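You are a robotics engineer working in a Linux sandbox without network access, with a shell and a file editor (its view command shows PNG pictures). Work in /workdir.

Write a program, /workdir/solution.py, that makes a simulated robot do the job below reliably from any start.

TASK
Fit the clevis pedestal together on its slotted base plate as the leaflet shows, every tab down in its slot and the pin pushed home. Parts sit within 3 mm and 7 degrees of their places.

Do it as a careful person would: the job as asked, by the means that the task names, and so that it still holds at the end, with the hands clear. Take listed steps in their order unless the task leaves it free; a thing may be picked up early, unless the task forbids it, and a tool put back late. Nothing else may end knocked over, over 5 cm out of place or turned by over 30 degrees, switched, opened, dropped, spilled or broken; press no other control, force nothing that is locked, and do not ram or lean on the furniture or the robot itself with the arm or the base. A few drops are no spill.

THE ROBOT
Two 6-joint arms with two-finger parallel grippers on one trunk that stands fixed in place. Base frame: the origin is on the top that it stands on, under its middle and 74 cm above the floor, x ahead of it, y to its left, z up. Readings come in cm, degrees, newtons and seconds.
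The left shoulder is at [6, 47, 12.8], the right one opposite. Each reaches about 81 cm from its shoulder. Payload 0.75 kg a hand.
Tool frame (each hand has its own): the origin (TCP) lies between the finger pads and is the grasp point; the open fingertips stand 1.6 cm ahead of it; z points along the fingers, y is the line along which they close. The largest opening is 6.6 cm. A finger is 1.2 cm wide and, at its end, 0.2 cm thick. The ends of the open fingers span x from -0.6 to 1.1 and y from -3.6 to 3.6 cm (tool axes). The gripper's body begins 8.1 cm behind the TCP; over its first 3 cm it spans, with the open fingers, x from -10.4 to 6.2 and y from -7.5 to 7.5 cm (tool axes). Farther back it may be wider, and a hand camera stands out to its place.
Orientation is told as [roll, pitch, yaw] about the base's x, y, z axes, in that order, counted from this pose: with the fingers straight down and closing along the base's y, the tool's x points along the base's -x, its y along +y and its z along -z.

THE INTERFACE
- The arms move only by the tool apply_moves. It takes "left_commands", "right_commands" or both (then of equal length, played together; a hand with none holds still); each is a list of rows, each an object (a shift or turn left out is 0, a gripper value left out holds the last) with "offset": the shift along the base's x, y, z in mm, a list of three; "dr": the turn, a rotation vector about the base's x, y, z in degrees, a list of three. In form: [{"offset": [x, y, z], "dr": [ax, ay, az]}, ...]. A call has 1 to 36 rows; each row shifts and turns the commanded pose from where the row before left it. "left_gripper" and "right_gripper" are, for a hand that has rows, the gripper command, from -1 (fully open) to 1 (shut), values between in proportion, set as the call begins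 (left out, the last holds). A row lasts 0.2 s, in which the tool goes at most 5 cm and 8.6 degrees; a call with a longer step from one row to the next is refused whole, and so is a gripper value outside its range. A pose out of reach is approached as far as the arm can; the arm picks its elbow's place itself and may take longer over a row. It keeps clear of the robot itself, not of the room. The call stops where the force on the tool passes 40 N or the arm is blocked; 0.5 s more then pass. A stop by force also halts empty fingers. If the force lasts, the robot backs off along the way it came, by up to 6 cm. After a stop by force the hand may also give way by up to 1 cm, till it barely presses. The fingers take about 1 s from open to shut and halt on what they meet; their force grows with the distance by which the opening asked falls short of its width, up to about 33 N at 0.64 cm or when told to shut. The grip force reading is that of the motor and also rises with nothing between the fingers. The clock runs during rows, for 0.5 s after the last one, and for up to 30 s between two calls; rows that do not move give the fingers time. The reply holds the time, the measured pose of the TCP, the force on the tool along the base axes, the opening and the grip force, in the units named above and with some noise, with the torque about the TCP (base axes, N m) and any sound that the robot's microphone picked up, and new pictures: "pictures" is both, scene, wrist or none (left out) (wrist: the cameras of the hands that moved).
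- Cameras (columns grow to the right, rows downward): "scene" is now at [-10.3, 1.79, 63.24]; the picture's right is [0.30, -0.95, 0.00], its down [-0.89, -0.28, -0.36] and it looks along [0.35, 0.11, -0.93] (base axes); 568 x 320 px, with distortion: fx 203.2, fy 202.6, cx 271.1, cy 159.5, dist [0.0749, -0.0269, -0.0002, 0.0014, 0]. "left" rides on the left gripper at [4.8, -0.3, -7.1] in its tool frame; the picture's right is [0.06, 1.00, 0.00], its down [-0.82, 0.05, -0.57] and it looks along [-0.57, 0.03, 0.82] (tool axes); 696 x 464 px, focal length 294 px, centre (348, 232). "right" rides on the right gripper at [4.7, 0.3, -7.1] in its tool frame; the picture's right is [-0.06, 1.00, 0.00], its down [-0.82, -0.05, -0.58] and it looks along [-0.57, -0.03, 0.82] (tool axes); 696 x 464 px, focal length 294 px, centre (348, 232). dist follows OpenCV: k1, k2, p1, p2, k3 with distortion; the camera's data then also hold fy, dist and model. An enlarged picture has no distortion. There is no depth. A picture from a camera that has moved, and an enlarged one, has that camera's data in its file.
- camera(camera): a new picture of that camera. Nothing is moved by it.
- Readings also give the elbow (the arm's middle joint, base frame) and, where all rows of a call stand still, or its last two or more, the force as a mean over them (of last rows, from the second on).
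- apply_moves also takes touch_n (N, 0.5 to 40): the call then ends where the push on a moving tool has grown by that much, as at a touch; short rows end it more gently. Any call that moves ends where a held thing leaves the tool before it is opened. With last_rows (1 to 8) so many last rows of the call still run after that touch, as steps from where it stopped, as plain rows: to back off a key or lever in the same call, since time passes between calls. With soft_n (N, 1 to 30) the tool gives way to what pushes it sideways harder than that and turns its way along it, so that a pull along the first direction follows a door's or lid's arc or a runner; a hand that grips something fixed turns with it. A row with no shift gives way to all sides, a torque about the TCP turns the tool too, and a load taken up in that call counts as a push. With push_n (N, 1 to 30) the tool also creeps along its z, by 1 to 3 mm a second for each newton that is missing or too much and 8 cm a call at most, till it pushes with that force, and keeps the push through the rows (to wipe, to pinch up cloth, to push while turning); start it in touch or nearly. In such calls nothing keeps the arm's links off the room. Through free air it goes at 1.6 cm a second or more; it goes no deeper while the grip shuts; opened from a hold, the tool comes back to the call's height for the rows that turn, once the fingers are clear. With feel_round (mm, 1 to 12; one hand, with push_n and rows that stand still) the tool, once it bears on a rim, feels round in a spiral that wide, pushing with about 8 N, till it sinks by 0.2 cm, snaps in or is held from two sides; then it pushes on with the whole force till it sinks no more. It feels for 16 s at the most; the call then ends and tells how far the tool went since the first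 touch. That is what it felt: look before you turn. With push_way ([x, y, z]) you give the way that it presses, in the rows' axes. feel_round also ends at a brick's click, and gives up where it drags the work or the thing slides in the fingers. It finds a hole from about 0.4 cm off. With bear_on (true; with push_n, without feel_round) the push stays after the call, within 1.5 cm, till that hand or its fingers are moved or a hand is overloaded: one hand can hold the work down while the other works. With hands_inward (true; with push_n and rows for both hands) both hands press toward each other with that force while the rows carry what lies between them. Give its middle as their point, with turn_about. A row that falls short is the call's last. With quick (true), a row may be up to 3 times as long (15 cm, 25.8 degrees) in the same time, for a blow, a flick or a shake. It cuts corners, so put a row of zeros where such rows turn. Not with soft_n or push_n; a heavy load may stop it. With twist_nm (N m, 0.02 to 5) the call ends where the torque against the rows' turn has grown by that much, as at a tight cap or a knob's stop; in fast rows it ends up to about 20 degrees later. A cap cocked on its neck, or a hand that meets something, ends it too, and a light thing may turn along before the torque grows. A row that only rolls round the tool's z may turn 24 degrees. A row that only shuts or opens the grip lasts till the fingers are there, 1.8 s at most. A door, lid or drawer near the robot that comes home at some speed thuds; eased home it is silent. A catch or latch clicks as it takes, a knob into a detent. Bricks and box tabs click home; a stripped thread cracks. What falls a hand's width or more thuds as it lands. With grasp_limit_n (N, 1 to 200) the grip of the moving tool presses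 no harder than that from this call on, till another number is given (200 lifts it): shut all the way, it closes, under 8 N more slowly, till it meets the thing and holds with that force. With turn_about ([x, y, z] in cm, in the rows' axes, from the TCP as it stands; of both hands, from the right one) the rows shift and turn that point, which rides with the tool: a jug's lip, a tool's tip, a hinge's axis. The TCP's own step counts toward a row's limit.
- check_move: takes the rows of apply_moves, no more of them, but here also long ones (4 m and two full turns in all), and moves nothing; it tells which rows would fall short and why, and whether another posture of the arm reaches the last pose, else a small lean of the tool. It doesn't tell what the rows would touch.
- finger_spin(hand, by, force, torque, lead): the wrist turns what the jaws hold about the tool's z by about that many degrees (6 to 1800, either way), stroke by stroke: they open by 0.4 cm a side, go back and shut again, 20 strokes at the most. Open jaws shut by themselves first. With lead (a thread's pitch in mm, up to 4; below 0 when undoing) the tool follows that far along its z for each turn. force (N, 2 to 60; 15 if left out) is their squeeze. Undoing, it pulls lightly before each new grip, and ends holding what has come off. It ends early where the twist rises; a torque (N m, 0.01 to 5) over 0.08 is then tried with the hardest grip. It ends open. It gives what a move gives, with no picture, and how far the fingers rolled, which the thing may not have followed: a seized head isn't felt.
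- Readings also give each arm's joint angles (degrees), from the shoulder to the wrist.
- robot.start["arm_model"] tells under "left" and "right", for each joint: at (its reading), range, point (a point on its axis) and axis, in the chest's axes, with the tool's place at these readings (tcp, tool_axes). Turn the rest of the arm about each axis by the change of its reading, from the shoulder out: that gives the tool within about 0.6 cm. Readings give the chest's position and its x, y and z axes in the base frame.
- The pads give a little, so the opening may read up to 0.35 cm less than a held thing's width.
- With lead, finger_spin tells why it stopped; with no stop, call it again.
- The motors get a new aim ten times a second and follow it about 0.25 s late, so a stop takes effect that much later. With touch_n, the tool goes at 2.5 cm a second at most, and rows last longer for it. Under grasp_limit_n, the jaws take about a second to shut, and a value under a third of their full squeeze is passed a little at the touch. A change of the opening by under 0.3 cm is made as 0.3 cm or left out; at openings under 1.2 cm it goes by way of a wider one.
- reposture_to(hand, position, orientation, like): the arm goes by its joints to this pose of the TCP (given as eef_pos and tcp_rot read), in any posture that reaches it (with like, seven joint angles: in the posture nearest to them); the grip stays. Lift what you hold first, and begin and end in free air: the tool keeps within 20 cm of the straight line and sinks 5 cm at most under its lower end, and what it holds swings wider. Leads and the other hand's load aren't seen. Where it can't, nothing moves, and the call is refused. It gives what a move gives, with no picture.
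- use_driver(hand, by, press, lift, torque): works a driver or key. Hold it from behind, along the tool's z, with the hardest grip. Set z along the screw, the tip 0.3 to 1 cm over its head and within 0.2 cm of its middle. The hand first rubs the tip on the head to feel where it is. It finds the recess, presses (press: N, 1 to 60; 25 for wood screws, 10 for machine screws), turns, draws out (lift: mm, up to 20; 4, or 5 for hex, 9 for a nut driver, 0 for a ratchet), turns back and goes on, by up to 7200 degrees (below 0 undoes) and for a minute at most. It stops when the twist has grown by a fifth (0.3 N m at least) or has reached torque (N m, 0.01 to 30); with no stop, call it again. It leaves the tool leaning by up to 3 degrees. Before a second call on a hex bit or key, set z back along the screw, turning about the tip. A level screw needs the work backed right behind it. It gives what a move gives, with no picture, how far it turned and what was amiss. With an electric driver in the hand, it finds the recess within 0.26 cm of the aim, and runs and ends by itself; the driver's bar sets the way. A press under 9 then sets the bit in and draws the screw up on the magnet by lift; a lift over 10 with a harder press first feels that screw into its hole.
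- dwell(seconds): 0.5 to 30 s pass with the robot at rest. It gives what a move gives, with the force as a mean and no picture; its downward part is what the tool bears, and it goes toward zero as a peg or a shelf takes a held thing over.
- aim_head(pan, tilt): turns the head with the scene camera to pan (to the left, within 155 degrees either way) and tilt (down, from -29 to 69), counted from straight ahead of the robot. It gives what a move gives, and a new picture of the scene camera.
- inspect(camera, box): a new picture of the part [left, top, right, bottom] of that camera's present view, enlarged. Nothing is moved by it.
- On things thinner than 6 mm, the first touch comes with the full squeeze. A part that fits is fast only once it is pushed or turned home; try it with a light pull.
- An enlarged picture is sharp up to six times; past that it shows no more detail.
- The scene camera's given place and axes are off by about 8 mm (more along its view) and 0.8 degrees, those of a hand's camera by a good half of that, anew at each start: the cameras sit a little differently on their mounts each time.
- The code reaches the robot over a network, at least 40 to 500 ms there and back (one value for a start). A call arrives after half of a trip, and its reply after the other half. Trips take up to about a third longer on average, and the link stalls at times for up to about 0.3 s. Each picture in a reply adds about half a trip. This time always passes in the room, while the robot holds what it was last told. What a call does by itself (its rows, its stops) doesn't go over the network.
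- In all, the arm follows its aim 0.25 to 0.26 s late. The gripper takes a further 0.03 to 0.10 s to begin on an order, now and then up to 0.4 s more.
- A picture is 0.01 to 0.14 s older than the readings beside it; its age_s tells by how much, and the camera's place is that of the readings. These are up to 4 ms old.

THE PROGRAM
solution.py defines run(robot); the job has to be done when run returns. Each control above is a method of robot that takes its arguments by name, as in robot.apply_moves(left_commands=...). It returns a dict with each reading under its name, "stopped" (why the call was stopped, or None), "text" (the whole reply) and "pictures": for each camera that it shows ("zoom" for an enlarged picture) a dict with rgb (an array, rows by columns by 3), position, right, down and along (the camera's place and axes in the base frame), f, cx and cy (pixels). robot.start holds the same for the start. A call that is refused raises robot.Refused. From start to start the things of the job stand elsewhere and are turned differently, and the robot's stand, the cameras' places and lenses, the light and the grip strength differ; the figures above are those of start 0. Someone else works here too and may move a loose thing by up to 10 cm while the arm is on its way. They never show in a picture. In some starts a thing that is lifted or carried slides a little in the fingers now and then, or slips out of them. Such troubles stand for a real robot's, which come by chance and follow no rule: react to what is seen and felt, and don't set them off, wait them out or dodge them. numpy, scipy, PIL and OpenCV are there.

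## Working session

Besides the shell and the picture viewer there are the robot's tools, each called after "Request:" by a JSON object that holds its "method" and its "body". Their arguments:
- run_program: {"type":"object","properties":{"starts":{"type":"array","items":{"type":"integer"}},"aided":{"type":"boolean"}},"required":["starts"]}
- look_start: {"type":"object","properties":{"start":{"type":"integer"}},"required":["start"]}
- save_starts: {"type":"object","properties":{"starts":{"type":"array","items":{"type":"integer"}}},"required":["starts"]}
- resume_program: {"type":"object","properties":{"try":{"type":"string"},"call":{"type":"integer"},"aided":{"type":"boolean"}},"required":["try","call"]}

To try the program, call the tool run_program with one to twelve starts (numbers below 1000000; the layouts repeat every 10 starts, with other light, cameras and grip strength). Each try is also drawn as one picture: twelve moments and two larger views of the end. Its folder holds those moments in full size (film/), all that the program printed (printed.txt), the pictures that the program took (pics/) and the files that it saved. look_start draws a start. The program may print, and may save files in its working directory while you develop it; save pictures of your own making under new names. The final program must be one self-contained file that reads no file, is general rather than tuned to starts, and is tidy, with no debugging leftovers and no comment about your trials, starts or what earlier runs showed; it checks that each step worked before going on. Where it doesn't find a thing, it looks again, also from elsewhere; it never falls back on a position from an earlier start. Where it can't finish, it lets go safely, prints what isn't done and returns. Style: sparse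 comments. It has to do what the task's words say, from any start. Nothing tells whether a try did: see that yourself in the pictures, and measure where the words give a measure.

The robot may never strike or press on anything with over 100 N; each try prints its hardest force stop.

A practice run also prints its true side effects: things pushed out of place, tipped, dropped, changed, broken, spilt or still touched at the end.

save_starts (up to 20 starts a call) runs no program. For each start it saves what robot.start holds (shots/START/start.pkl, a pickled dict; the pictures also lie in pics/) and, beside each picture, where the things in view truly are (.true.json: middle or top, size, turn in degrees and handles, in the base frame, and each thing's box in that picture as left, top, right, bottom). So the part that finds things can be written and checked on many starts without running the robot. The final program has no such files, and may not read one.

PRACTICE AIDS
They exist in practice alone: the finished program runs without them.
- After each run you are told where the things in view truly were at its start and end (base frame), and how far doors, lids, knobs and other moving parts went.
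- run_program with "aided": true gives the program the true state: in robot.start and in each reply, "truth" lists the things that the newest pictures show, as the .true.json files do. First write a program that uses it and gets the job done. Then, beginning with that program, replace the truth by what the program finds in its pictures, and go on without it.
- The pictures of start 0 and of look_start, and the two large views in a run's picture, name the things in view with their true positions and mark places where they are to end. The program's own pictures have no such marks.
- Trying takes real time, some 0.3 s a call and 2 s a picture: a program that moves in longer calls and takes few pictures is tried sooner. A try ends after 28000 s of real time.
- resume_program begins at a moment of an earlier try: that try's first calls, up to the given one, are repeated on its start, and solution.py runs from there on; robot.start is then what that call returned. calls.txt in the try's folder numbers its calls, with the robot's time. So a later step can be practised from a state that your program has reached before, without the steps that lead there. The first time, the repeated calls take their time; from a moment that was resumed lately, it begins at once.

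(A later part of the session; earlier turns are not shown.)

```bash
cd /workdir && cat src/a_geom.py src/b_shape.py src/c_parts.py
```

```text
"""Fits the clevis pedestal together: edge models track the parts, one hand sets them, the other watches.

Lengths are in mm and angles in radians; poses are 4x4 matrices in the base frame.
"""
from functools import cached_property
from itertools import product

import cv2
import numpy as np
from scipy.spatial import ConvexHull, cKDTree
from scipy.spatial.transform import Rotation

DEG = np.pi / 180
X, Y, Z = np.eye(3)


# ---------------------------------------------------------------- geometry

def rot(w):
    return cv2.Rodrigues(np.asarray(w, float))[0]


def rotvec(R):
    return Rotation.from_matrix(R[:3, :3]).as_rotvec()


def pose(p=(0, 0, 0), R=None):
    T = np.eye(4)
    T[:3, 3] = p
    if R is not None:
        T[:3, :3] = R
    return T


def level(x, y, z, yaw=0.0):
    return pose((x, y, z), rot(Z * yaw))


def inv(T):
    return pose(-T[:3, :3].T @ T[:3, 3], T[:3, :3].T)


def carry(T, p):
    return np.asarray(p, float) @ T[:3, :3].T + T[:3, 3]


def shifted(T, d):
    return pose(T[:3, 3] + d, T[:3, :3])


def motion(twist, pivot):
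    """The rigid motion that turns by twist[3:] about the pivot and shifts by twist[:3]."""
    R = rot(twist[3:])
    return pose(pivot + twist[:3] - R @ pivot, R)


def gap(A, B):
    """Shift and turn that lead from pose B to pose A."""
    return np.r_[A[:3, 3] - B[:3, 3], rotvec(A[:3, :3] @ B[:3, :3].T)]


def yaw_of(T):
    return np.arctan2(T[1, 0], T[0, 0])


def wrap(a, period=2 * np.pi):
    return (a + period / 2) % period - period / 2


def norm(v):
    return float(np.linalg.norm(v))


def unit(v):
    return v / (np.linalg.norm(v, axis=-1, keepdims=True) + 1e-12)


def spread(mm, degrees, axes=None):
    """Square root of a pose covariance with these deviations along and about the axes."""
    R = np.eye(3) if axes is None else axes[:3, :3]
    sigma = np.r_[np.ones(3) * mm, np.ones(3) * degrees * DEG]
    return (np.kron(np.eye(2), R) * sigma)[:, sigma > 0]


# ---------------------------------------------------------------- shapes

FLAT = np.eye(3)
UPRIGHT = np.array([X, Z, -Y]).T
LENGTHWISE = np.array([Y, Z, X]).T


def pieces(length, step):
    n = max(1, round(length / step))
    return [((i + 0.5) / n, length / n) for i in range(n)]


def thinned(points, cell):
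    return points[np.unique(np.floor(points / cell), axis=0, return_index=True)[1]]


class Section:
    """A solid that is given by a plane outline with holes."""
    CELL = 0.2

    def __init__(self, loops, axes, step):
        self.loops = []
        for k, loop in enumerate(np.array(loop, float) for loop in loops):
            area = cv2.contourArea(loop.astype(np.float32), oriented=True)
            self.loops.append(loop if (area > 0) == (k == 0) else loop[::-1])
        self.axes, self.step, self.corner = axes, step, self.loops[0].min(0) - self.CELL
        mask = np.zeros(np.ceil(np.ptp(self.loops[0], axis=0) / self.CELL).astype(int)[::-1] + 3, np.uint8)
        for k, loop in enumerate(self.loops):
            corners = np.round((loop - self.corner) / self.CELL * 16).astype(np.int32)
            cv2.fillPoly(mask, [corners], int(k == 0), shift=4)
        self.solid = cv2.erode(mask, np.ones((3, 3), np.uint8), iterations=2).astype(bool)

    def corners(self):
        """Each corner with the side after it and the direction of the side before it."""
        for loop in self.loops:
            sides = np.roll(loop, -1, 0) - loop
            yield from zip(loop, sides, unit(np.roll(sides, 1, 0)))

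    def edges(self):
        """Rows of point, tangent, both faces' normals, length and kind (0 convex, 1 concave, 2 smooth)."""
        rows = np.array(list(self.rows()))
        rows[:, :12] = (rows[:, :12].reshape(-1, 4, 3) @ self.axes.T).reshape(-1, 12)
        return rows

    def hides(self, eye, points):
        eye = np.broadcast_to(eye @ self.axes, points.shape)
        ray = points @ self.axes - eye
        ray[np.abs(ray) < 1e-9] = 1e-9
        a, b = (self.low + 0.2 - eye) / ray, (self.high - 0.2 - eye) / ray
        near = np.maximum(np.minimum(a, b).max(1), 0)
        far = np.minimum(np.maximum(a, b).min(1), 1 - 0.5 / np.linalg.norm(ray, axis=1))
        hidden = near < far
        if hidden.any():
            t = near[hidden, None] + (far - near)[hidden, None] * np.linspace(0, 1, 20)
            cell = (self.flatten(eye[hidden, None] + t[..., None] * ray[hidden, None]) - self.corner) / self.CELL
            cell = (cell + 0.5).astype(int).clip(0, np.array(self.solid.shape[::-1]) - 1)
            hidden[hidden] = self.solid[cell[..., 1], cell[..., 0]].any(1)
        return hidden


class Prism(Section):
    """The outline drawn out from w0 to w1 along the third axis."""

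    def __init__(self, loops, w0, w1, axes=FLAT, step=1.5):
        super().__init__(loops, axes, step)
        self.low, self.high = np.r_[self.loops[0].min(0), w0], np.r_[self.loops[0].max(0), w1]

    def flatten(self, p):
        return p[..., :2]

    def cloud(self):
        inside = np.argwhere(self.solid[::15, ::15])[:, ::-1] * 15 * self.CELL + self.corner
        faces = [np.c_[inside, np.full(len(inside), w)] @ self.axes.T for w in (self.low[2], self.high[2])]
        return thinned(np.vstack([self.edges()[:, :3], *faces]), 3)

    def rows(self):
        w0, w1 = self.low[2], self.high[2]
        for a, side, s in self.corners():
            t = unit(side)
            for part, length in pieces(norm(side), self.step):
                for w, up in ((w0, -1), (w1, 1)):
                    yield [*(a + side * part), w, *t, 0, 0, 0, up, t[1], -t[0], 0, length, 0]
            kind = 2 if s @ t > np.cos(32 * DEG) else int(s[0] * t[1] < s[1] * t[0])
            for part, length in pieces(w1 - w0, self.step):
                yield [*a, w0 + (w1 - w0) * part, 0, 0, 1, s[1], -s[0], 0, t[1], -t[0], 0, length, kind]


class Lathe(Section):
    """An outline of radius and height, spun about the third axis."""

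    def __init__(self, profile, axes=FLAT, step=1.5):
        super().__init__([profile], axes, step)
        (_, w0), (r, w1) = self.loops[0].min(0), self.loops[0].max(0)
        self.low, self.high = np.array([-r, -r, w0]), np.array([r, r, w1])

    def flatten(self, p):
        return np.stack([np.hypot(p[..., 0], p[..., 1]), p[..., 2]], -1)

    def cloud(self):
        return thinned(self.edges()[:, :3], 3)

    def rows(self):
        def spin(r, w, angle):
            return r * np.cos(angle), r * np.sin(angle), w

        half = np.pi / 48
        for a, side, s in self.corners():
            t = unit(side)
            for angle in np.arange(48) * 2 * half:
                if a[0] > 0:
                    yield [*spin(*a, angle), *spin(1, 0, angle + np.pi / 2), *spin(s[1], -s[0], angle),
                           *spin(t[1], -t[0], angle), 2 * half * a[0], int(s[0] * t[1] < s[1] * t[0])]
                for part, length in pieces(norm(side), self.step) if side[1] else ():
                    yield [*spin(*(a + side * part), angle), *spin(*t, angle), *spin(t[1], -t[0], angle - half),
                           *spin(t[1], -t[0], angle + half), length, 2]


class Hull:
    """A convex body that has no edges to look for."""

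    def __init__(self, corners):
        self.hull = ConvexHull(corners)
        planes = np.unique(self.hull.equations.round(4), axis=0)
        self.normals, self.offsets = planes[:, :3], planes[:, 3]

    def edges(self):
        return np.zeros((0, 14))

    def cloud(self):
        points = []
        for a, b, c in self.hull.points[self.hull.simplices]:
            n = int(max(norm(a - b), norm(b - c), norm(c - a)) / 14) + 1
            points += [a + (b - a) * i / n + (c - a) * j / n for i in range(n + 1) for j in range(n + 1 - i)]
        return thinned(np.vstack([self.hull.points, points]), 8)

    def distance(self, points):
        return (points @ self.normals.T + self.offsets).max(1)

    def hides(self, eye, points):
        rate = (points - eye) @ self.normals.T
        rate[np.abs(rate) < 1e-9] = 1e-9
        t = -(self.normals @ eye + self.offsets) / rate
        enters = np.where(rate < 0, t, 0).max(1)
        return (enters > 0) & (enters < np.where(rate > 0, t, 1).min(1).clip(None, 1))


class Wire:
    """A line that shows from every side and hides nothing."""

    def __init__(self, corners, step=1.5):
        self.corners, self.step = np.array(corners, float), step

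    def edges(self):
        return np.array([[*(a + (b - a) * part), *unit(b - a), *Z, *-Z, length, 0]
                         for a, b in zip(self.corners, self.corners[1:])
                         for part, length in pieces(norm(b - a), self.step)])

    def hides(self, eye, points):
        return np.zeros(len(points), bool)


class Shape:
    def __init__(self, *solids):
        self.solids = solids
        self.rows = np.vstack([solid.edges() for solid in solids])

    @cached_property
    def cloud(self):
        return np.vstack([solid.cloud() for solid in self.solids])

    @cached_property
    def middle(self):
        return self.cloud.mean(0)

    @cached_property
    def radius(self):
        return np.linalg.norm(self.cloud - self.middle, axis=1).max()

    @cached_property
    def envelope(self):
        low, high = self.cloud.min(0), self.cloud.max(0)
        return Shape(Hull(list(product(*zip(low, high)))))

    def outline(self, eye):
        """Points, tangents and lengths of the edges that are turned toward the eye."""
        rows = self.rows
        to_eye = unit(eye - rows[:, :3])
        a, b = (to_eye * rows[:, 6:9]).sum(1), (to_eye * rows[:, 9:12]).sum(1)
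        rows = rows[np.choose(rows[:, 13].astype(int), [np.maximum(a, b) > 0.05, np.minimum(a, b) > 0.05, a * b < 0])]
        return rows[:, :3], rows[:, 3:6], rows[:, 12]


class Body:
    def __init__(self, shape, T):
        self.shape, self.T = shape, T

    @property
    def at(self):
        return self.T[:3, 3]

    @property
    def cloud(self):
        return carry(self.T, self.shape.cloud)

    def hides(self, eye, points):
        back = inv(self.T)
        eye, points = carry(back, eye), carry(back, points)
        return np.any([solid.hides(eye, points) for solid in self.shape.solids], axis=0)


def over(body, point):
    return bool(body.hides(point + 300 * Z, (point - 300 * Z)[None])[0])


def clearance(hulls, points):
    """How near the points come to bodies that are made of hulls."""
    return min(solid.distance(local).min(initial=1e3) for body in hulls
               for local in [carry(inv(body.T), points)] for solid in body.shape.solids)


def block(x0, x1, y0, y1, z0, z1):
    return [(x, y, z) for x in (x0, x1) for y in (y0, y1) for z in (z0, z1)]


def arc(x, y, rx, ry, start, end, n):
    a = np.linspace(start, end, n) * DEG
    return list(zip(x + rx * np.cos(a), y + ry * np.sin(a)))


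def circle(x, y, r, n=32):
    return arc(x, y, r, r, 0, 360, n + 1)[:-1]


def box(x, y, w, h):
    return [(x - w / 2, y - h / 2), (x + w / 2, y - h / 2), (x + w / 2, y + h / 2), (x - w / 2, y + h / 2)]


def rounded(w, h, r):
    corners = [(1, 1), (-1, 1), (-1, -1), (1, -1)]
    return [p for k, (i, j) in enumerate(corners)
            for p in arc(i * (w / 2 - r), j * (h / 2 - r), r, r, 90 * k, 90 * k + 90, 5)]


def tab(x, width, z, reach, chamfer=1.2):
    """Outline of a tab on the edge at z, from left to right."""
    a, b, c = x - width / 2, x + width / 2, z + reach - np.sign(reach) * chamfer
    return [(a, z), (a, c), (a + chamfer, z + reach), (b - chamfer, z + reach), (b, c), (b, z)]


def notch(x, width, z, end, lead=2.0):
    a, b, c = x - width / 2, x + width / 2, z + np.sign(end - z) * lead
    return [(a - lead, z), (a, c), (a, end), (b, end), (b, c), (b + lead, z)]


# ---------------------------------------------------------------- the parts

PLATE, TAB, WEB = 6.0, 5.5, 50.0
PAIR = (-1, 1)


def upright(outline, *holes, thickness=5.0):
    return Shape(Prism([outline, *holes], -thickness / 2, thickness / 2, UPRIGHT, 1.0))


WEB_SLOTS = [box(23 * i, 18 * j, 22.5, 5.5) for i in PAIR for j in PAIR]
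BASE = Shape(Prism([rounded(190, 130, 3.5), *WEB_SLOTS, *(box(66 * i, 0, 24.5, 5.5) for i in PAIR),
                    *(box(45 * i, 40 * j, 5.5, 16.5) for i in (-1, 0, 1) for j in PAIR),
                    *(circle(78 * i, 48 * j, 7.25) for i in PAIR for j in PAIR)], -PLATE, 0))
TOP = Shape(Prism([rounded(120, 56, 3.2), *WEB_SLOTS, *(box(13 * i, 0, 6.5, 20.5) for i in PAIR)], -3, 3, step=1.0))
LONG = upright([(-60, 0), *tab(-23, 22, 0, -TAB), *tab(23, 22, 0, -TAB), (60, 0)]
               + [(-60, WEB), *notch(-45, 5.6, WEB, 24.7), *tab(-23, 22, WEB, TAB), *notch(0, 5.6, WEB, 24.7),
                  *tab(23, 22, WEB, TAB), *notch(45, 5.6, WEB, 24.7), (60, WEB)][::-1])
CROSS = upright([(-55, 0), *tab(-40, 16, 0, -TAB), *notch(-18, 5.6, 0, 25.3), *notch(18, 5.6, 0, 25.3),
                 *tab(40, 16, 0, -TAB), (55, 0), (55, 8), (28, WEB), (-28, WEB), (-55, 8)])
GUSSET = upright([(-20, 0), *tab(-2, 24, 0, -TAB), (20, 0), (20, 8), (-8, 44), (-20, 44)])
LUG_SIDE = [(22, 0), (19.9, 27.5), (18.1, 34.5), (13.7, 40.5), (7.3, 44.5)]
LUG = upright([*tab(0, 20, 0, -TAB), *LUG_SIDE, (0, 46), *((-x, z) for x, z in LUG_SIDE[::-1])],
              circle(0, 26, 8.4), thickness=6.0)
BOSS = Shape(Lathe([(4.4, -TAB), (5.8, -TAB), (7, -4.3), (7, 0), (11, 0), (11, 13), (10, 14), (5.3, 14), (4.4, 13.1)]))
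PIN = Shape(Lathe([(0, -14), (10.5, -14), (12, -12.5), (12, 0), (8, 0), (8, 53.5), (5.5, 56), (0, 56)], LENGTHWISE))


TABLE, STEEL, WOOD, BRASS = range(4)
TIP = np.array([2.7, 0, 16])


def spun(axis, count):
    return [rot(axis * 2 * np.pi * k / count) for k in range(count)]


def rails(length, thickness=5.0):
    return Shape(*(Prism([box(0, side * (thickness / 2 + 3.6), length, 5)], -TAB, 8.5) for side in PAIR))


def faces(thickness, *places):
    return [((x, 0, z), Y, thickness, 0, cost) for x, z, cost in places]


def rims(axis, width, *places):
    return [((x, 0, z), axis, width, depth, 2 - depth / 10) for x, z in places for depth in (1.8, 8)]


class Kind:
    """A sort of part.

    seats: its places on the base plate; out: the way out of them; gates: how far out it meets each opening;
    short: how far out the fingers have to leave it; crown: where it is pressed home;
    turns: the rotations that leave it alike; rests: how it can stand or lie; rack: what holds it on a board;
    pinches: middle, closing axis, width, how far the fingertips go past the middle, and a cost.
    """

    def __init__(self, name, shape, seats, turns, rests, rack=None, pinches=(), crown=(0, 0, 0),
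                 gates=(TAB,), out=Z, short=0, hues=(STEEL,)):
        self.name, self.shape, self.seats, self.rests, self.rack = name, shape, seats, rests, rack
        self.crown, self.gates, self.out, self.short, self.hues = np.array(crown), gates, out, short, hues
        self.turns = np.array([pose(R=R) for R in turns])
        self.centre = np.mean(turns, axis=0) @ shape.middle
        self.footing = -(rack or shape).cloud[:, 2].min()
        grips, figures = [], []
        for middle, axis, width, depth, cost in pinches:
            for side, R in product(PAIR, spun(axis, 48)):
                ahead = R @ (X if axis is Z else -Z)
                axes = np.array([np.cross(axis * side, ahead), axis * side, ahead]).T
                grips.append(pose(middle + ahead * depth, axes) @ pose(-TIP))
                figures.append((width, cost))
        self.grips, (self.widths, self.costs) = np.array(grips), np.reshape(figures, (-1, 2)).T

    def heights(self, turns, raised):
        """Of the part's middle in these attitudes, on the table or on a board."""
        bare = -(turns[:, 2] @ (self.shape.cloud - self.shape.middle).T).min(1)
        return PLATE + np.where(turns[:, 2, 2] > 0.999, self.shape.middle[2] + self.footing, bare) if raised else bare


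SIDES = [FLAT, UPRIGHT, UPRIGHT.T]
PLINTH = Kind('base plate', BASE, [], spun(Z, 2), [FLAT])
STEPS = [
    Kind('long web', LONG, [level(0, 18 * j, 0) for j in PAIR], spun(Z, 2), SIDES, rails(121),
         faces(5, (0, 29, 0), (23, 28, 0.6), (0, 13, 0.5), (44, 13, 1.5))
         + rims(Z, WEB, (53, 25)) + rims(Z, 61, (18, 25)), (0, 0, WEB)),
    Kind('cross web', CROSS, [level(45 * i, 0, 0, np.pi / 2) for i in (-1, 0, 1)], spun(Z, 2), SIDES, rails(111),
         faces(5, (2, 33, 0), (0, 20, 0.5), (33, 15, 1.5)) + rims(Z, WEB, (0, 25)), (0, 0, WEB),
         gates=(WEB, 24.7, TAB)),
    Kind('end gusset', GUSSET, [level(68, 0, 0), level(-68, 0, 0, np.pi)], [FLAT], SIDES, rails(51),
         faces(5, (-5, 18, 0), (-1, 14, 0), (-10, 26, 0.3), (5, 12, 0.3), (-10, 9, 0.4))
         + rims(X, 40, (0, 4)) + rims(Z, 49.5, (-11, 19.2)), (-13, 0, 44)),
    Kind('threaded boss', BOSS, [level(78 * i, 48 * j, 0) for i in PAIR for j in PAIR], spun(Z, 24), spun(X, 4)[:3],
         None, [((0, 0, 9), Y, 22, 4.5, 0), ((0, 0, 4.25), Z, 19.5, 7, 1), ((0, 0, 5), Y, 22, 4, 0.8)], (0, 0, 14),
         hues=(WOOD, STEEL)),
    Kind('top plate', TOP, [level(0, 0, WEB + 3)], [a @ b for a in spun(Z, 2) for b in spun(X, 2)], [FLAT],
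         Shape(*(Prism([box(36 * i, 0, 8, 44)], -15, -3) for i in PAIR)),
         [((0, 0, 0), Y, 56, 2, 0.6), ((11, 0, 0), Y, 56, 6, 0), ((42, 0, 0), Z, 6, 0, 1), ((0, 12, 0), Z, 6, 0, 1)],
         (0, 0, 3)),
    Kind('clevis lug', LUG, [level(13 * i, 0, WEB + PLATE, np.pi / 2) for i in PAIR], spun(Z, 2), SIDES, rails(51, 6),
         faces(6, (0, 27, 0), (0, 12, 0.2), (12, 18, 0.5)) + rims(X, 43, (0, 8)) + rims(Z, 51.5, (0, 20.2)),
         (0, 0, 46)),
    Kind('clevis pin', PIN, [level(-16, 0, WEB + PLATE + 26)], spun(X, 24), [FLAT],
         Shape(*(Prism([box(x, 0, 8, 26)], -16, 0.5) for x in (8, 32))),
         [((-7, 0, 0), Y, 24, 5, 0), ((20, 0, 0), Y, 16, 4, 0), ((45, 0, 0), Y, 16, 5, 0.3)], (-14, 0, 0),
         gates=(56, 30), out=-X, short=9, hues=(BRASS,)),
]


class Part(Body):
    def __init__(self, kind, T):
        super().__init__(kind.shape, T)
        self.kind, self.seat, self.doubted = kind, None, False


def nearest(kind, T, to):
    """The pose that looks like T and is turned least from the other."""
    return T @ kind.turns[np.einsum('ij,kji->k', to[:3, :3].T @ T[:3, :3], kind.turns[:, :3, :3]).argmax()]


def deviation(kind, T, to):
    """By how much such a part is shifted and turned from one pose to the other."""
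    turn = rotvec(inv(to) @ nearest(kind, T, to))
    if len(kind.turns) > 4:
        turn = np.cross(turn, kind.out)
    return norm(carry(T, kind.centre) - carry(to, kind.centre)), norm(turn)


def misfit(kind, T, to):
    return np.dot(deviation(kind, T, to), (1, kind.shape.radius))
```

```bash
cd /workdir && cat src/d_vision.py src/e_arm.py
```

```text
# ---------------------------------------------------------------- seeing

BINS = 8


def camera_pose(picture):
    axes = np.array([picture['right'], picture['down'], picture['along']]).T
    return pose(np.array(picture['position']) * 10, Rotation.from_matrix(axes).as_matrix())


class View:
    """A picture, its camera and its edges."""

    def __init__(self, picture, name=''):
        self.name, self.q, self.hands, self.rgb = name, None, [], np.ascontiguousarray(picture['rgb'])
        self.f, self.centre = picture['f'], np.array([picture['cx'], picture['cy']]) - 0.5
        self.told = self.T = camera_pose(picture)
        self.size = np.array(self.rgb.shape[1::-1])
        tone = cv2.GaussianBlur(self.rgb.astype(np.float32), (0, 0), 0.7)
        self.gx = cv2.Scharr(tone, cv2.CV_32F, 1, 0, scale=1 / 32)
        self.gy = cv2.Scharr(tone, cv2.CV_32F, 0, 1, scale=1 / 32)
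        light = cv2.blur(cv2.cvtColor(tone, cv2.COLOR_RGB2GRAY), (5, 5)) + 60
        grain = np.median(np.linalg.norm(self.gx[::3, ::3], axis=2) / light[::3, ::3])
        self.faint = light * np.float32(max(0.007, 2.5 * grain))
        self._distances = None

    @property
    def eye(self):
        return self.T[:3, 3]

    def put(self, T):
        self.hands = [Body(body.shape, T @ inv(self.T) @ body.T) for body in self.hands]
        self.T = T

    def project(self, points):
        p = carry(inv(self.T), points)
        return p[..., :2] / np.maximum(p[..., 2:], 1) * self.f + self.centre

    def on_plane(self, pixel, z):
        pixel = np.asarray(pixel, float)
        ray = np.concatenate([(pixel - self.centre) / self.f, np.ones_like(pixel[..., :1])], -1) @ self.T[:3, :3].T
        return self.eye + ray * (z - self.eye[2]) / ray[..., 2:]

    def distances(self):
        """For each direction of edge, every pixel's distance to the nearest such edge."""
        if self._distances is None:
            add = np.ones((1, 3), np.float32)
            xx, yy, xy = (cv2.transform(a * b, add) for a, b in
                          ((self.gx, self.gx), (self.gy, self.gy), (self.gx, self.gy)))
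            angle = 0.5 * np.arctan2(2 * xy, xx - yy)
            strength = np.sqrt(np.hypot(xx - yy, 2 * xy)) * (100 / self.faint)
            edge = cv2.Canny((strength * np.cos(angle)).astype(np.int16), (strength * np.sin(angle)).astype(np.int16),
                             90, 170, L2gradient=True) > 0
            rows, cols = np.nonzero(edge)
            maps = []
            for k in range(BINS):
                alike = np.abs(wrap(angle[rows, cols] - k * np.pi / BINS, np.pi)) < 0.9 * np.pi / BINS
                clear = np.ones(edge.shape, np.uint8)
                clear[rows[alike], cols[alike]] = 0
                maps.append(cv2.distanceTransform(clear, cv2.DIST_L2, 3))
            self._distances = np.minimum(np.array(maps), 99)
        return self._distances

    def crossings(self, pixels, normals, reach, count=3):
        """Offsets and weights of the clearest edges along each normal."""
        steps = np.arange(-reach - 1, reach + 1.5, 0.5)
        along = normals[:, ::-1] * [-1, 1]
        grid = (pixels[:, None, None] + along[:, None, None] * np.array([-1.0, 0, 1])[:, None, None]
                + normals[:, None, None] * steps[:, None]).astype(np.float32).reshape(len(pixels), -1, 2)
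        gx, gy = (cv2.remap(g, grid, None, cv2.INTER_CUBIC).reshape(len(pixels), 3, -1, 3).mean(1)
                  for g in (self.gx, self.gy))
        nx, ny = normals[:, 0, None, None], normals[:, 1, None, None]
        across = np.linalg.norm(gx * nx + gy * ny, axis=2)
        askew = np.linalg.norm(gx * ny - gy * nx, axis=2)[:, 1:-1]
        a, b, c = across[:, :-2], across[:, 1:-1], across[:, 2:]
        nearby = cv2.dilate(across, np.ones((1, 13), np.uint8))[:, 1:-1]
        height = np.where((b > a) & (b >= c) & (b > 1.5 * askew) & (b > 0.3 * nearby), b, 0)
        offset = steps[1:-1] + 0.25 * (a - c) / np.minimum(a - 2 * b + c, -1e-9) * (height > 0)
        best = np.argsort(-height, axis=1)[:, :count]
        u, v = pixels.clip(0, self.size - 1).astype(int).T
        height = (np.take_along_axis(height, best, 1) / self.faint[v, u, None]) ** 3
        return np.take_along_axis(offset, best, 1), height / (height + 1)


class Trace:
    """The visible edge points of some bodies in one view, and how they move with the bodies."""

    def __init__(self, view, bodies, others, limit=900):
        self.view = view
        parts = []
        for body in bodies:
            p, t, length = body.shape.outline(carry(inv(body.T), view.eye))
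            parts.append(np.c_[carry(body.T, p), t @ body.T[:3, :3].T, length])
        rows = np.vstack(parts)
        pixels = view.project(rows[:, :3])
        ahead = (rows[:, :3] - view.eye) @ view.T[:3, 2] > 15
        rows = rows[ahead & (pixels > 4).all(1) & (pixels < view.size - 5).all(1)]
        for body in [*bodies, *view.hands, *others]:
            if len(rows):
                rows = rows[~body.hides(view.eye, rows[:, :3])]
        if len(rows) > limit:
            rows = rows[np.random.default_rng(0).choice(len(rows), limit, replace=False)]
        self.points, self.tangents = rows[:, :3], rows[:, 3:6]
        along = view.project(self.points + self.tangents * rows[:, 6:]) - view.project(self.points)
        self.weights = np.minimum(np.linalg.norm(along, axis=1) / 4, 1)

    def place(self, move, pivot):
        """Pixels, normals, weights and the pixels' derivatives by a twist about the pivot."""
        view = self.view
        points = carry(move, self.points)
        R = view.T[:3, :3]
        p = (points - view.eye) @ R
        depth = np.maximum(p[:, 2:], 5)
        flat = p[:, :2] / depth
        shift = (R.T[None, :2] - flat[:, :, None] * R[:, 2]) * (view.f / depth)[:, :, None]
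        along = np.einsum('nij,nj->ni', shift, self.tangents @ move[:3, :3].T)
        rates = np.concatenate([shift, np.cross((points - pivot)[:, None], shift)], axis=2)
        return flat * view.f + view.centre, unit(along)[:, ::-1] * [1, -1], self.weights, rates


class Fit:
    """A motion that lays models on their pictures: its share of matched edge, amount and covariance."""

    def __init__(self, move, z, share=0.0, amount=0.0, score=-1e9, cov=None, shares=()):
        self.move, self.z, self.share, self.amount = move, z, share, amount
        self.score, self.cov, self.shares = score, cov, shares


def guesses(traces, S, pivot, count, rounds=5, crowd=1200):
    """Distinct promising motions, by annealed sampling on the edge distance maps."""
    rng = np.random.default_rng(1)
    data = []
    for trace in traces:
        pixels, normals, weights, rates = trace.place(np.eye(4), pivot)
        pick = rng.permutation(len(pixels))[:200]
        bins = np.round(np.arctan2(normals[pick, 1], normals[pick, 0]) * BINS / np.pi).astype(int) % BINS
        data.append((trace.view, pixels[pick].astype(np.float32), (rates[pick] @ S).astype(np.float32), bins,
                     (weights[pick] * len(pixels) / len(pick)).astype(np.float32)))
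    total = sum(d[4].sum() for d in data)
    metric = sum(np.einsum('nik,nil,n->kl', d[2], d[2], d[4]) for d in data) / total
    gains, ways = np.linalg.eigh(metric)
    gains = np.sqrt(np.maximum(gains, 1e-9))

    def cost(z, cap):
        value = 0.004 * (z ** 2).sum(1)
        for view, pixels, rates, bins, weights in data:
            u, v = ((pixels[:, k] + z.astype(np.float32) @ rates[:, k].T + 0.5).clip(0, view.size[k] - 1)
                    .astype(np.int32) for k in (0, 1))
            found = view.distances().ravel()[(bins * view.size[1] + v) * view.size[0] + u]
            value += np.minimum(found, cap) @ weights / (cap * total)
        return value

    z = rng.normal(size=(2 * crowd, S.shape[1])) * 1.2
    z[0] = 0
    for k, cap in enumerate(np.geomspace(np.clip(0.7 * gains.max(), 3, 14), 2.5, rounds)):
        z = z[np.argsort(cost(z, cap))[:400]]
        seen, kept = z @ ways * gains, []
        free = np.ones(len(z), bool)
        while free.any() and len(kept) < (count if k == rounds - 1 else 24):
            kept.append(int(free.argmax()))
            free &= np.linalg.norm(seen - seen[kept[-1]], axis=1) > 0.6 * cap
        z = z[kept]
        if k < rounds - 1:
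            noise = rng.normal(size=(crowd, len(gains))) * np.minimum(0.25 * cap / gains, 0.6) @ ways.T
            z = np.vstack([z, z[(len(z) * rng.random(crowd) ** 1.5).astype(int)] + noise])
    return list(z)


def polish(traces, S, pivot, z):
    """Robust least squares on the edges near the guess z."""
    for reach, widths in ((5, (2.2, 1.6, 1.2)), (3, (1.0, 0.8, 0.7, 0.6))):
        rates, offsets, strengths, weights = [], [], [], []
        for trace in traces:
            pixels, normals, w, rate = trace.place(motion(S @ z, pivot), pivot + (S @ z)[:3])
            found = trace.view.crossings(pixels, normals, reach)
            rates.append(np.einsum('ni,nij->nj', normals, rate) @ S)
            offsets.append(found[0])
            strengths.append(found[1])
            weights.append(w)
        ends = np.cumsum([len(w) for w in weights])[:-1]
        rates, offsets, strengths, weights = map(np.concatenate, (rates, offsets, strengths, weights))
        step = np.zeros_like(z)
        for width in widths:
            near = strengths * np.exp(-0.5 * ((offsets - (rates @ step)[:, None]) / width) ** 2)
            belief = near / (near.sum(1, keepdims=True) + 0.2) * weights[:, None] * 0.4 / width ** 2
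            info = rates.T @ (rates * belief.sum(1)[:, None]) + np.eye(len(z))
            step = np.linalg.solve(info, rates.T @ (belief * offsets).sum(1) - z)
        z = z + step
    match = weights * (strengths * np.exp(-0.5 * ((offsets - (rates @ step)[:, None]) / 0.9) ** 2)).max(1)
    shares = [m.sum() / w.sum() for m, w in zip(np.split(match, ends), np.split(weights, ends))]
    return Fit(motion(S @ z, pivot), z, match.sum() / weights.sum(), match.sum(),
               match.sum() - 0.7 * z @ z, S @ np.linalg.inv(info) @ S.T, shares)


def fit(views, bodies, others, S, pivot=None, tries=4, **search):
    """The motion of the bodies, within the spread S, that suits all views best."""
    pivot = bodies[0].at.copy() if pivot is None else pivot
    others = [body for body in others if body not in bodies]
    traces = [t for t in (Trace(view, bodies, others) for view in views) if len(t.points) > 5]
    zero = np.zeros(S.shape[1])
    if not traces:
        return Fit(np.eye(4), zero, cov=S @ S.T)
    starts = [zero] + (guesses(traces, S, pivot, tries, **search) if tries else [])
    return max((polish(traces, S, pivot, z) for z in starts), key=lambda found: found.score)


# ---------------------------------------------------------------- the arms

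DOWN = np.diag([-1.0, 1, -1])
WIDEST = 66.0
JOINTS = [0, 1, 3, 4, 5, 6]
STIFFNESS = np.array([57, 160, 175, 52, 120, 8]) * 1000.0


class Trouble(Exception):
    pass


class Link:
    """The robot and its newest readings."""

    def __init__(self, robot):
        self.robot, self.readings = robot, robot.start

    def call(self, control, **arguments):
        try:
            reply = getattr(self.robot, control)(**arguments)
        except self.robot.Refused as refusal:
            raise Trouble(f'{control} was refused: {refusal}')
        if 'left_eef_pos' in reply:
            self.readings = reply
        return reply


class Chain:
    """An arm's kinematics."""

    def __init__(self, model, chest):
        self.rest, self.limits = (np.array(model[key])[JOINTS] * DEG for key in ('at', 'range'))
        self.axes, self.points = unit(np.array(model['axis'])[JOINTS]), np.array(model['point'])[JOINTS] * 10 + chest
        self.tool = pose(np.array(model['tcp']) * 10 + chest,
                         Rotation.from_matrix(np.array(model['tool_axes']).T).as_matrix())
        self.shoulder, elbow, wrist = self.points[[1, 2, 4]]
        self.wrist = carry(inv(self.tool), wrist)
        self.span = norm(elbow - self.shoulder) + norm(wrist - elbow)

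    def frames(self, q):
        """The tool's pose, and each joint's axis and a point on it."""
        R, t, axes, points = np.eye(3), np.zeros(3), np.empty((6, 3)), np.empty((6, 3))
        for k, angle in enumerate(q - self.rest):
            axes[k], points[k] = R @ self.axes[k], R @ self.points[k] + t
            R = R @ rot(self.axes[k] * angle)
            t = points[k] - R @ self.points[k]
        return pose(t, R) @ self.tool, axes, points

    def forward(self, q):
        return self.frames(q)[0]

    def twists(self, q, pivot):
        _, axes, points = self.frames(q)
        return np.vstack([np.cross(axes, pivot - points).T, axes.T])

    def inverse(self, T, q):
        for _ in range(40):
            now, axes, points = self.frames(q)
            J = np.vstack([np.cross(axes, now[:3, 3] - points).T / 300, axes.T])
            step = np.linalg.solve(J.T @ J + 1e-7 * np.eye(6), J.T @ (gap(T, now) / [300, 300, 300, 1, 1, 1]))
            size = np.abs(step).max()
            q = q + step * min(1, 0.5 / (size + 1e-12))
            if size < 1e-5:
                break
        return q

    def posture(self, T):
        """Joint angles that reach T with room to spare, or None."""
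        ray = carry(T, self.wrist) - self.shoulder
        if norm(ray) > 0.985 * self.span or norm(ray[:2]) < 110:
            return None
        q = self.inverse(T, np.array([np.arctan2(ray[1], ray[0]) * self.axes[0, 2], 0.3, 1.5, 0, 1.2, 0]))
        q = wrap(q if wrap(q[4]) > 0 else q * [1, 1, 1, 1, -1, 1] + [0, 0, 0, np.pi, 0, np.pi])
        inside = (q > self.limits[:, 0] + 4 * DEG).all() and (q < self.limits[:, 1] - 4 * DEG).all()
        regular = q[4] > 15 * DEG and abs(q[3]) < 120 * DEG
        return q if inside and regular and norm(gap(T, self.forward(q))) < 0.01 else None


class Arm:
    """Moves one hand to true poses, allowing for the offsets, the sag and the friction of its joints."""

    def __init__(self, link, name):
        self.link, self.name = link, name
        start = link.robot.start
        self.chain = Chain(start['arm_model'][name], np.array(start['chest position']) * 10)
        self.side = np.sign(self.chain.shoulder[1])
        self.offsets = np.zeros(6)
        self.lose_aim()
        self.lag = np.array([[0, -0.9, -0.5, 0, -0.2, 0], [0.3, 0.7, 0.55, 0.2, 0.17, 0.35]]).T * DEG
        self.lag_cov = np.tile(np.diag([0.3, 0.15]) ** 2 * DEG ** 2, (6, 1, 1))
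        self.opening, self.load, self.hold = WIDEST, None, None

    def reading(self, key):
        return np.array(self.link.readings[f'{self.name}_{key}'], float)

    def told(self):
        turn = Rotation.from_euler('xyz', self.reading('tcp_rot'), degrees=True).as_matrix()
        return pose(self.reading('eef_pos') * 10, turn @ DOWN)

    def joints(self, told=None):
        return self.chain.inverse(self.told() if told is None else told, self.reading('joint angles')[JOINTS] * DEG)

    @property
    def T(self):
        return self.chain.forward(self.joints() + self.offsets)

    @property
    def width(self):
        return float(self.reading('width')) * 10

    def reaches(self, T):
        return self.chain.posture(T) is not None

    def allowed(self, T, opening):
        """Whether the robot lets fingers that are so far open come this near to the arm's own foot."""
        inward = (self.chain.shoulder - T[:3, 3]) * [1, 1, 0]
        if norm(inward) > 200:
            return True
        wider = T[:3, 1] * np.sign(T[:3, 1] @ inward) * (opening - self.width) / 2
        T = self.chain.forward(self.chain.posture(T) - self.offsets)
        T = shifted(T, wider + 3 * unit(inward))
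        way = [self.aim, pose(T[:3, 3] - 60 * unit(inward) + 120 * Z, T[:3, :3]), T]
        rows = [{'offset': step[:3].tolist(), 'dr': (step[3:] / DEG).tolist()} for step in map(gap, way[1:], way)]
        return 'row 2' not in self.link.call('check_move', **{self.name + '_commands': rows})['text']

    def anchor(self):
        """Commands the present pose by the joints, where the commanded pose is not known exactly."""
        if self.adrift:
            self.aim, self.drift, self.adrift = shifted(self.told(), 5 * Z), np.zeros(6), False
            self.link.call('reposture_to', hand=self.name, position=(self.aim[:3, 3] / 10).tolist(),
                           orientation=self.reading('tcp_rot').tolist())

    def lose_aim(self):
        self.aim, self.drift, self.adrift = self.told(), np.zeros(6), True

    def send(self, aims, **options):
        """Plays the commanded poses, one to a row; tells whether they all ran."""
        rows = []
        for aim in aims:
            step = gap(aim, self.aim)
            count = int(max(norm(step[:3]) / 48, norm(step[3:]) / (8.3 * DEG))) + 1
            rows += [{'offset': (step[:3] / count).tolist(), 'dr': (step[3:] / DEG / count).tolist()}] * count
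            self.aim = aim
        options[self.name + '_gripper'] = float(np.clip(1 - 2 * self.opening / WIDEST, -1, 1))
        for first in range(0, len(rows), 36):
            options[self.name + '_commands'] = rows[first:first + 36]
            stopped = self.link.call('apply_moves', **options)['stopped']
            if stopped:
                self.lose_aim()
                raise Trouble(stopped)

    def grip(self, opening, **options):
        self.opening = opening
        self.send([self.aim], **options)
        self.lag_cov[:, 0, 0] += (0.1 * DEG) ** 2

    def follow(self, path, start=None, learn=True):
        """Leads the joints through the path, each commanded ahead by what it is known to trail."""
        first = before = self.joints() if start is None else start
        aims = []
        for q in path:
            self.drift = np.clip(self.drift + (q - before) / (0.02 * DEG), -1, 1)
            aims.append(self.chain.forward(q + self.lag[:, 0] + self.lag[:, 1] * self.drift))
            before = q
        self.send(aims)
        far = min(norm((before - first)[1:5]), 0.5)
        self.lag_cov += np.diag([0.04 + 0.5 * far, 0.02 + 0.05 * far]) ** 2 * DEG ** 2
        short = before - self.joints()
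        for k in np.nonzero((np.abs(self.drift) == 1) & (np.abs(short) < 1.5 * DEG) & learn & (not self.adrift))[0]:
            h, cov = np.array([1, self.drift[k]]), self.lag_cov[k]
            gain = cov @ h / (h @ cov @ h + ((0.07 + 0.2 * far) * DEG) ** 2)
            self.lag[k] += gain * short[k]
            self.lag_cov[k] = cov - np.outer(gain, h @ cov)

    def line(self, q, goal, speed, finish):
        """Joint angles along a straight line, with steps that begin gently and end at about finish mm."""
        q, end = q + self.offsets, self.chain.posture(goal)
        start = self.chain.forward(q)
        if end is None or norm(gap(goal, start) / [60, 60, 60, 0.3, 0.3, 0.3]) < 1:
            end = self.chain.inverse(goal, q)
        if norm(gap(goal, self.chain.forward(end))) > 0.1:
            raise Trouble(f'a pose is out of the {self.name} arm\'s reach')
        length = max(norm(gap(goal, start)[:3]), 280 * norm(gap(goal, start)[3:]), 200 * np.abs(end - q).max(), 0.01)
        left, step = [0.0], min(finish, speed)
        while left[-1] + step < length:
            left.append(left[-1] + step)
            step = min(1.7 * step, speed, max(0.5 * (length - left[-1]), 8))
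        path = []
        for part in 1 - np.array(left[::-1]) / length:
            between = q + (end - q) * part
            T = pose(start[:3, 3] + (goal - start)[:3, 3] * part, self.chain.forward(between)[:3, :3])
            path.append(self.chain.inverse(T, between) - self.offsets)
        return path

    def move(self, *goals, speed=40.0, finish=1.0, learn=True):
        path = [self.joints()]
        for k, goal in enumerate(goals, 1):
            path += self.line(path[-1], goal, speed, finish if k == len(goals) else 6.0)
        self.follow(path[1:], learn=learn)

    def bear(self, steps, point):
        """Plays rows of a tool pose and the force and torque that the tool is to exert at one of its points."""
        q, aims = self.joints() + self.offsets, []
        for T, wrench in steps:
            q = self.chain.inverse(T, q)
            strain = self.chain.twists(q, carry(T, point)).T @ np.r_[wrench, 0, 0, 0][:6] / STIFFNESS
            aims.append(self.chain.forward(q - self.offsets + self.lag[:, 0] + strain))
        self.drift = np.zeros(6)
        self.send(aims)

    def feel(self, way):
        """Has the robot feel round for the opening on whose rim the load bears."""
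        self.link.call('apply_moves', push_n=6, feel_round=3, push_way=way.tolist(),
                       **{self.name + '_commands': [{'offset': [0, 0, 0]}] * 2})
        note('    feel', self.link.readings['text'].split('head pan')[1][20:].strip().replace('\n', ' '))  #D
        self.lose_aim()

    def settle(self, goal, within=0.6, point=(0, 0, 0), tries=4):
        """Corrects until the given point of the tool is that near to its place."""
        for _ in range(tries):
            T = self.T
            if norm(carry(T, point) - carry(goal, point)) < within and norm(gap(T, goal)[3:]) < 0.7 * within * DEG:
                break
            self.move(goal, speed=3.0, finish=0.5)
```

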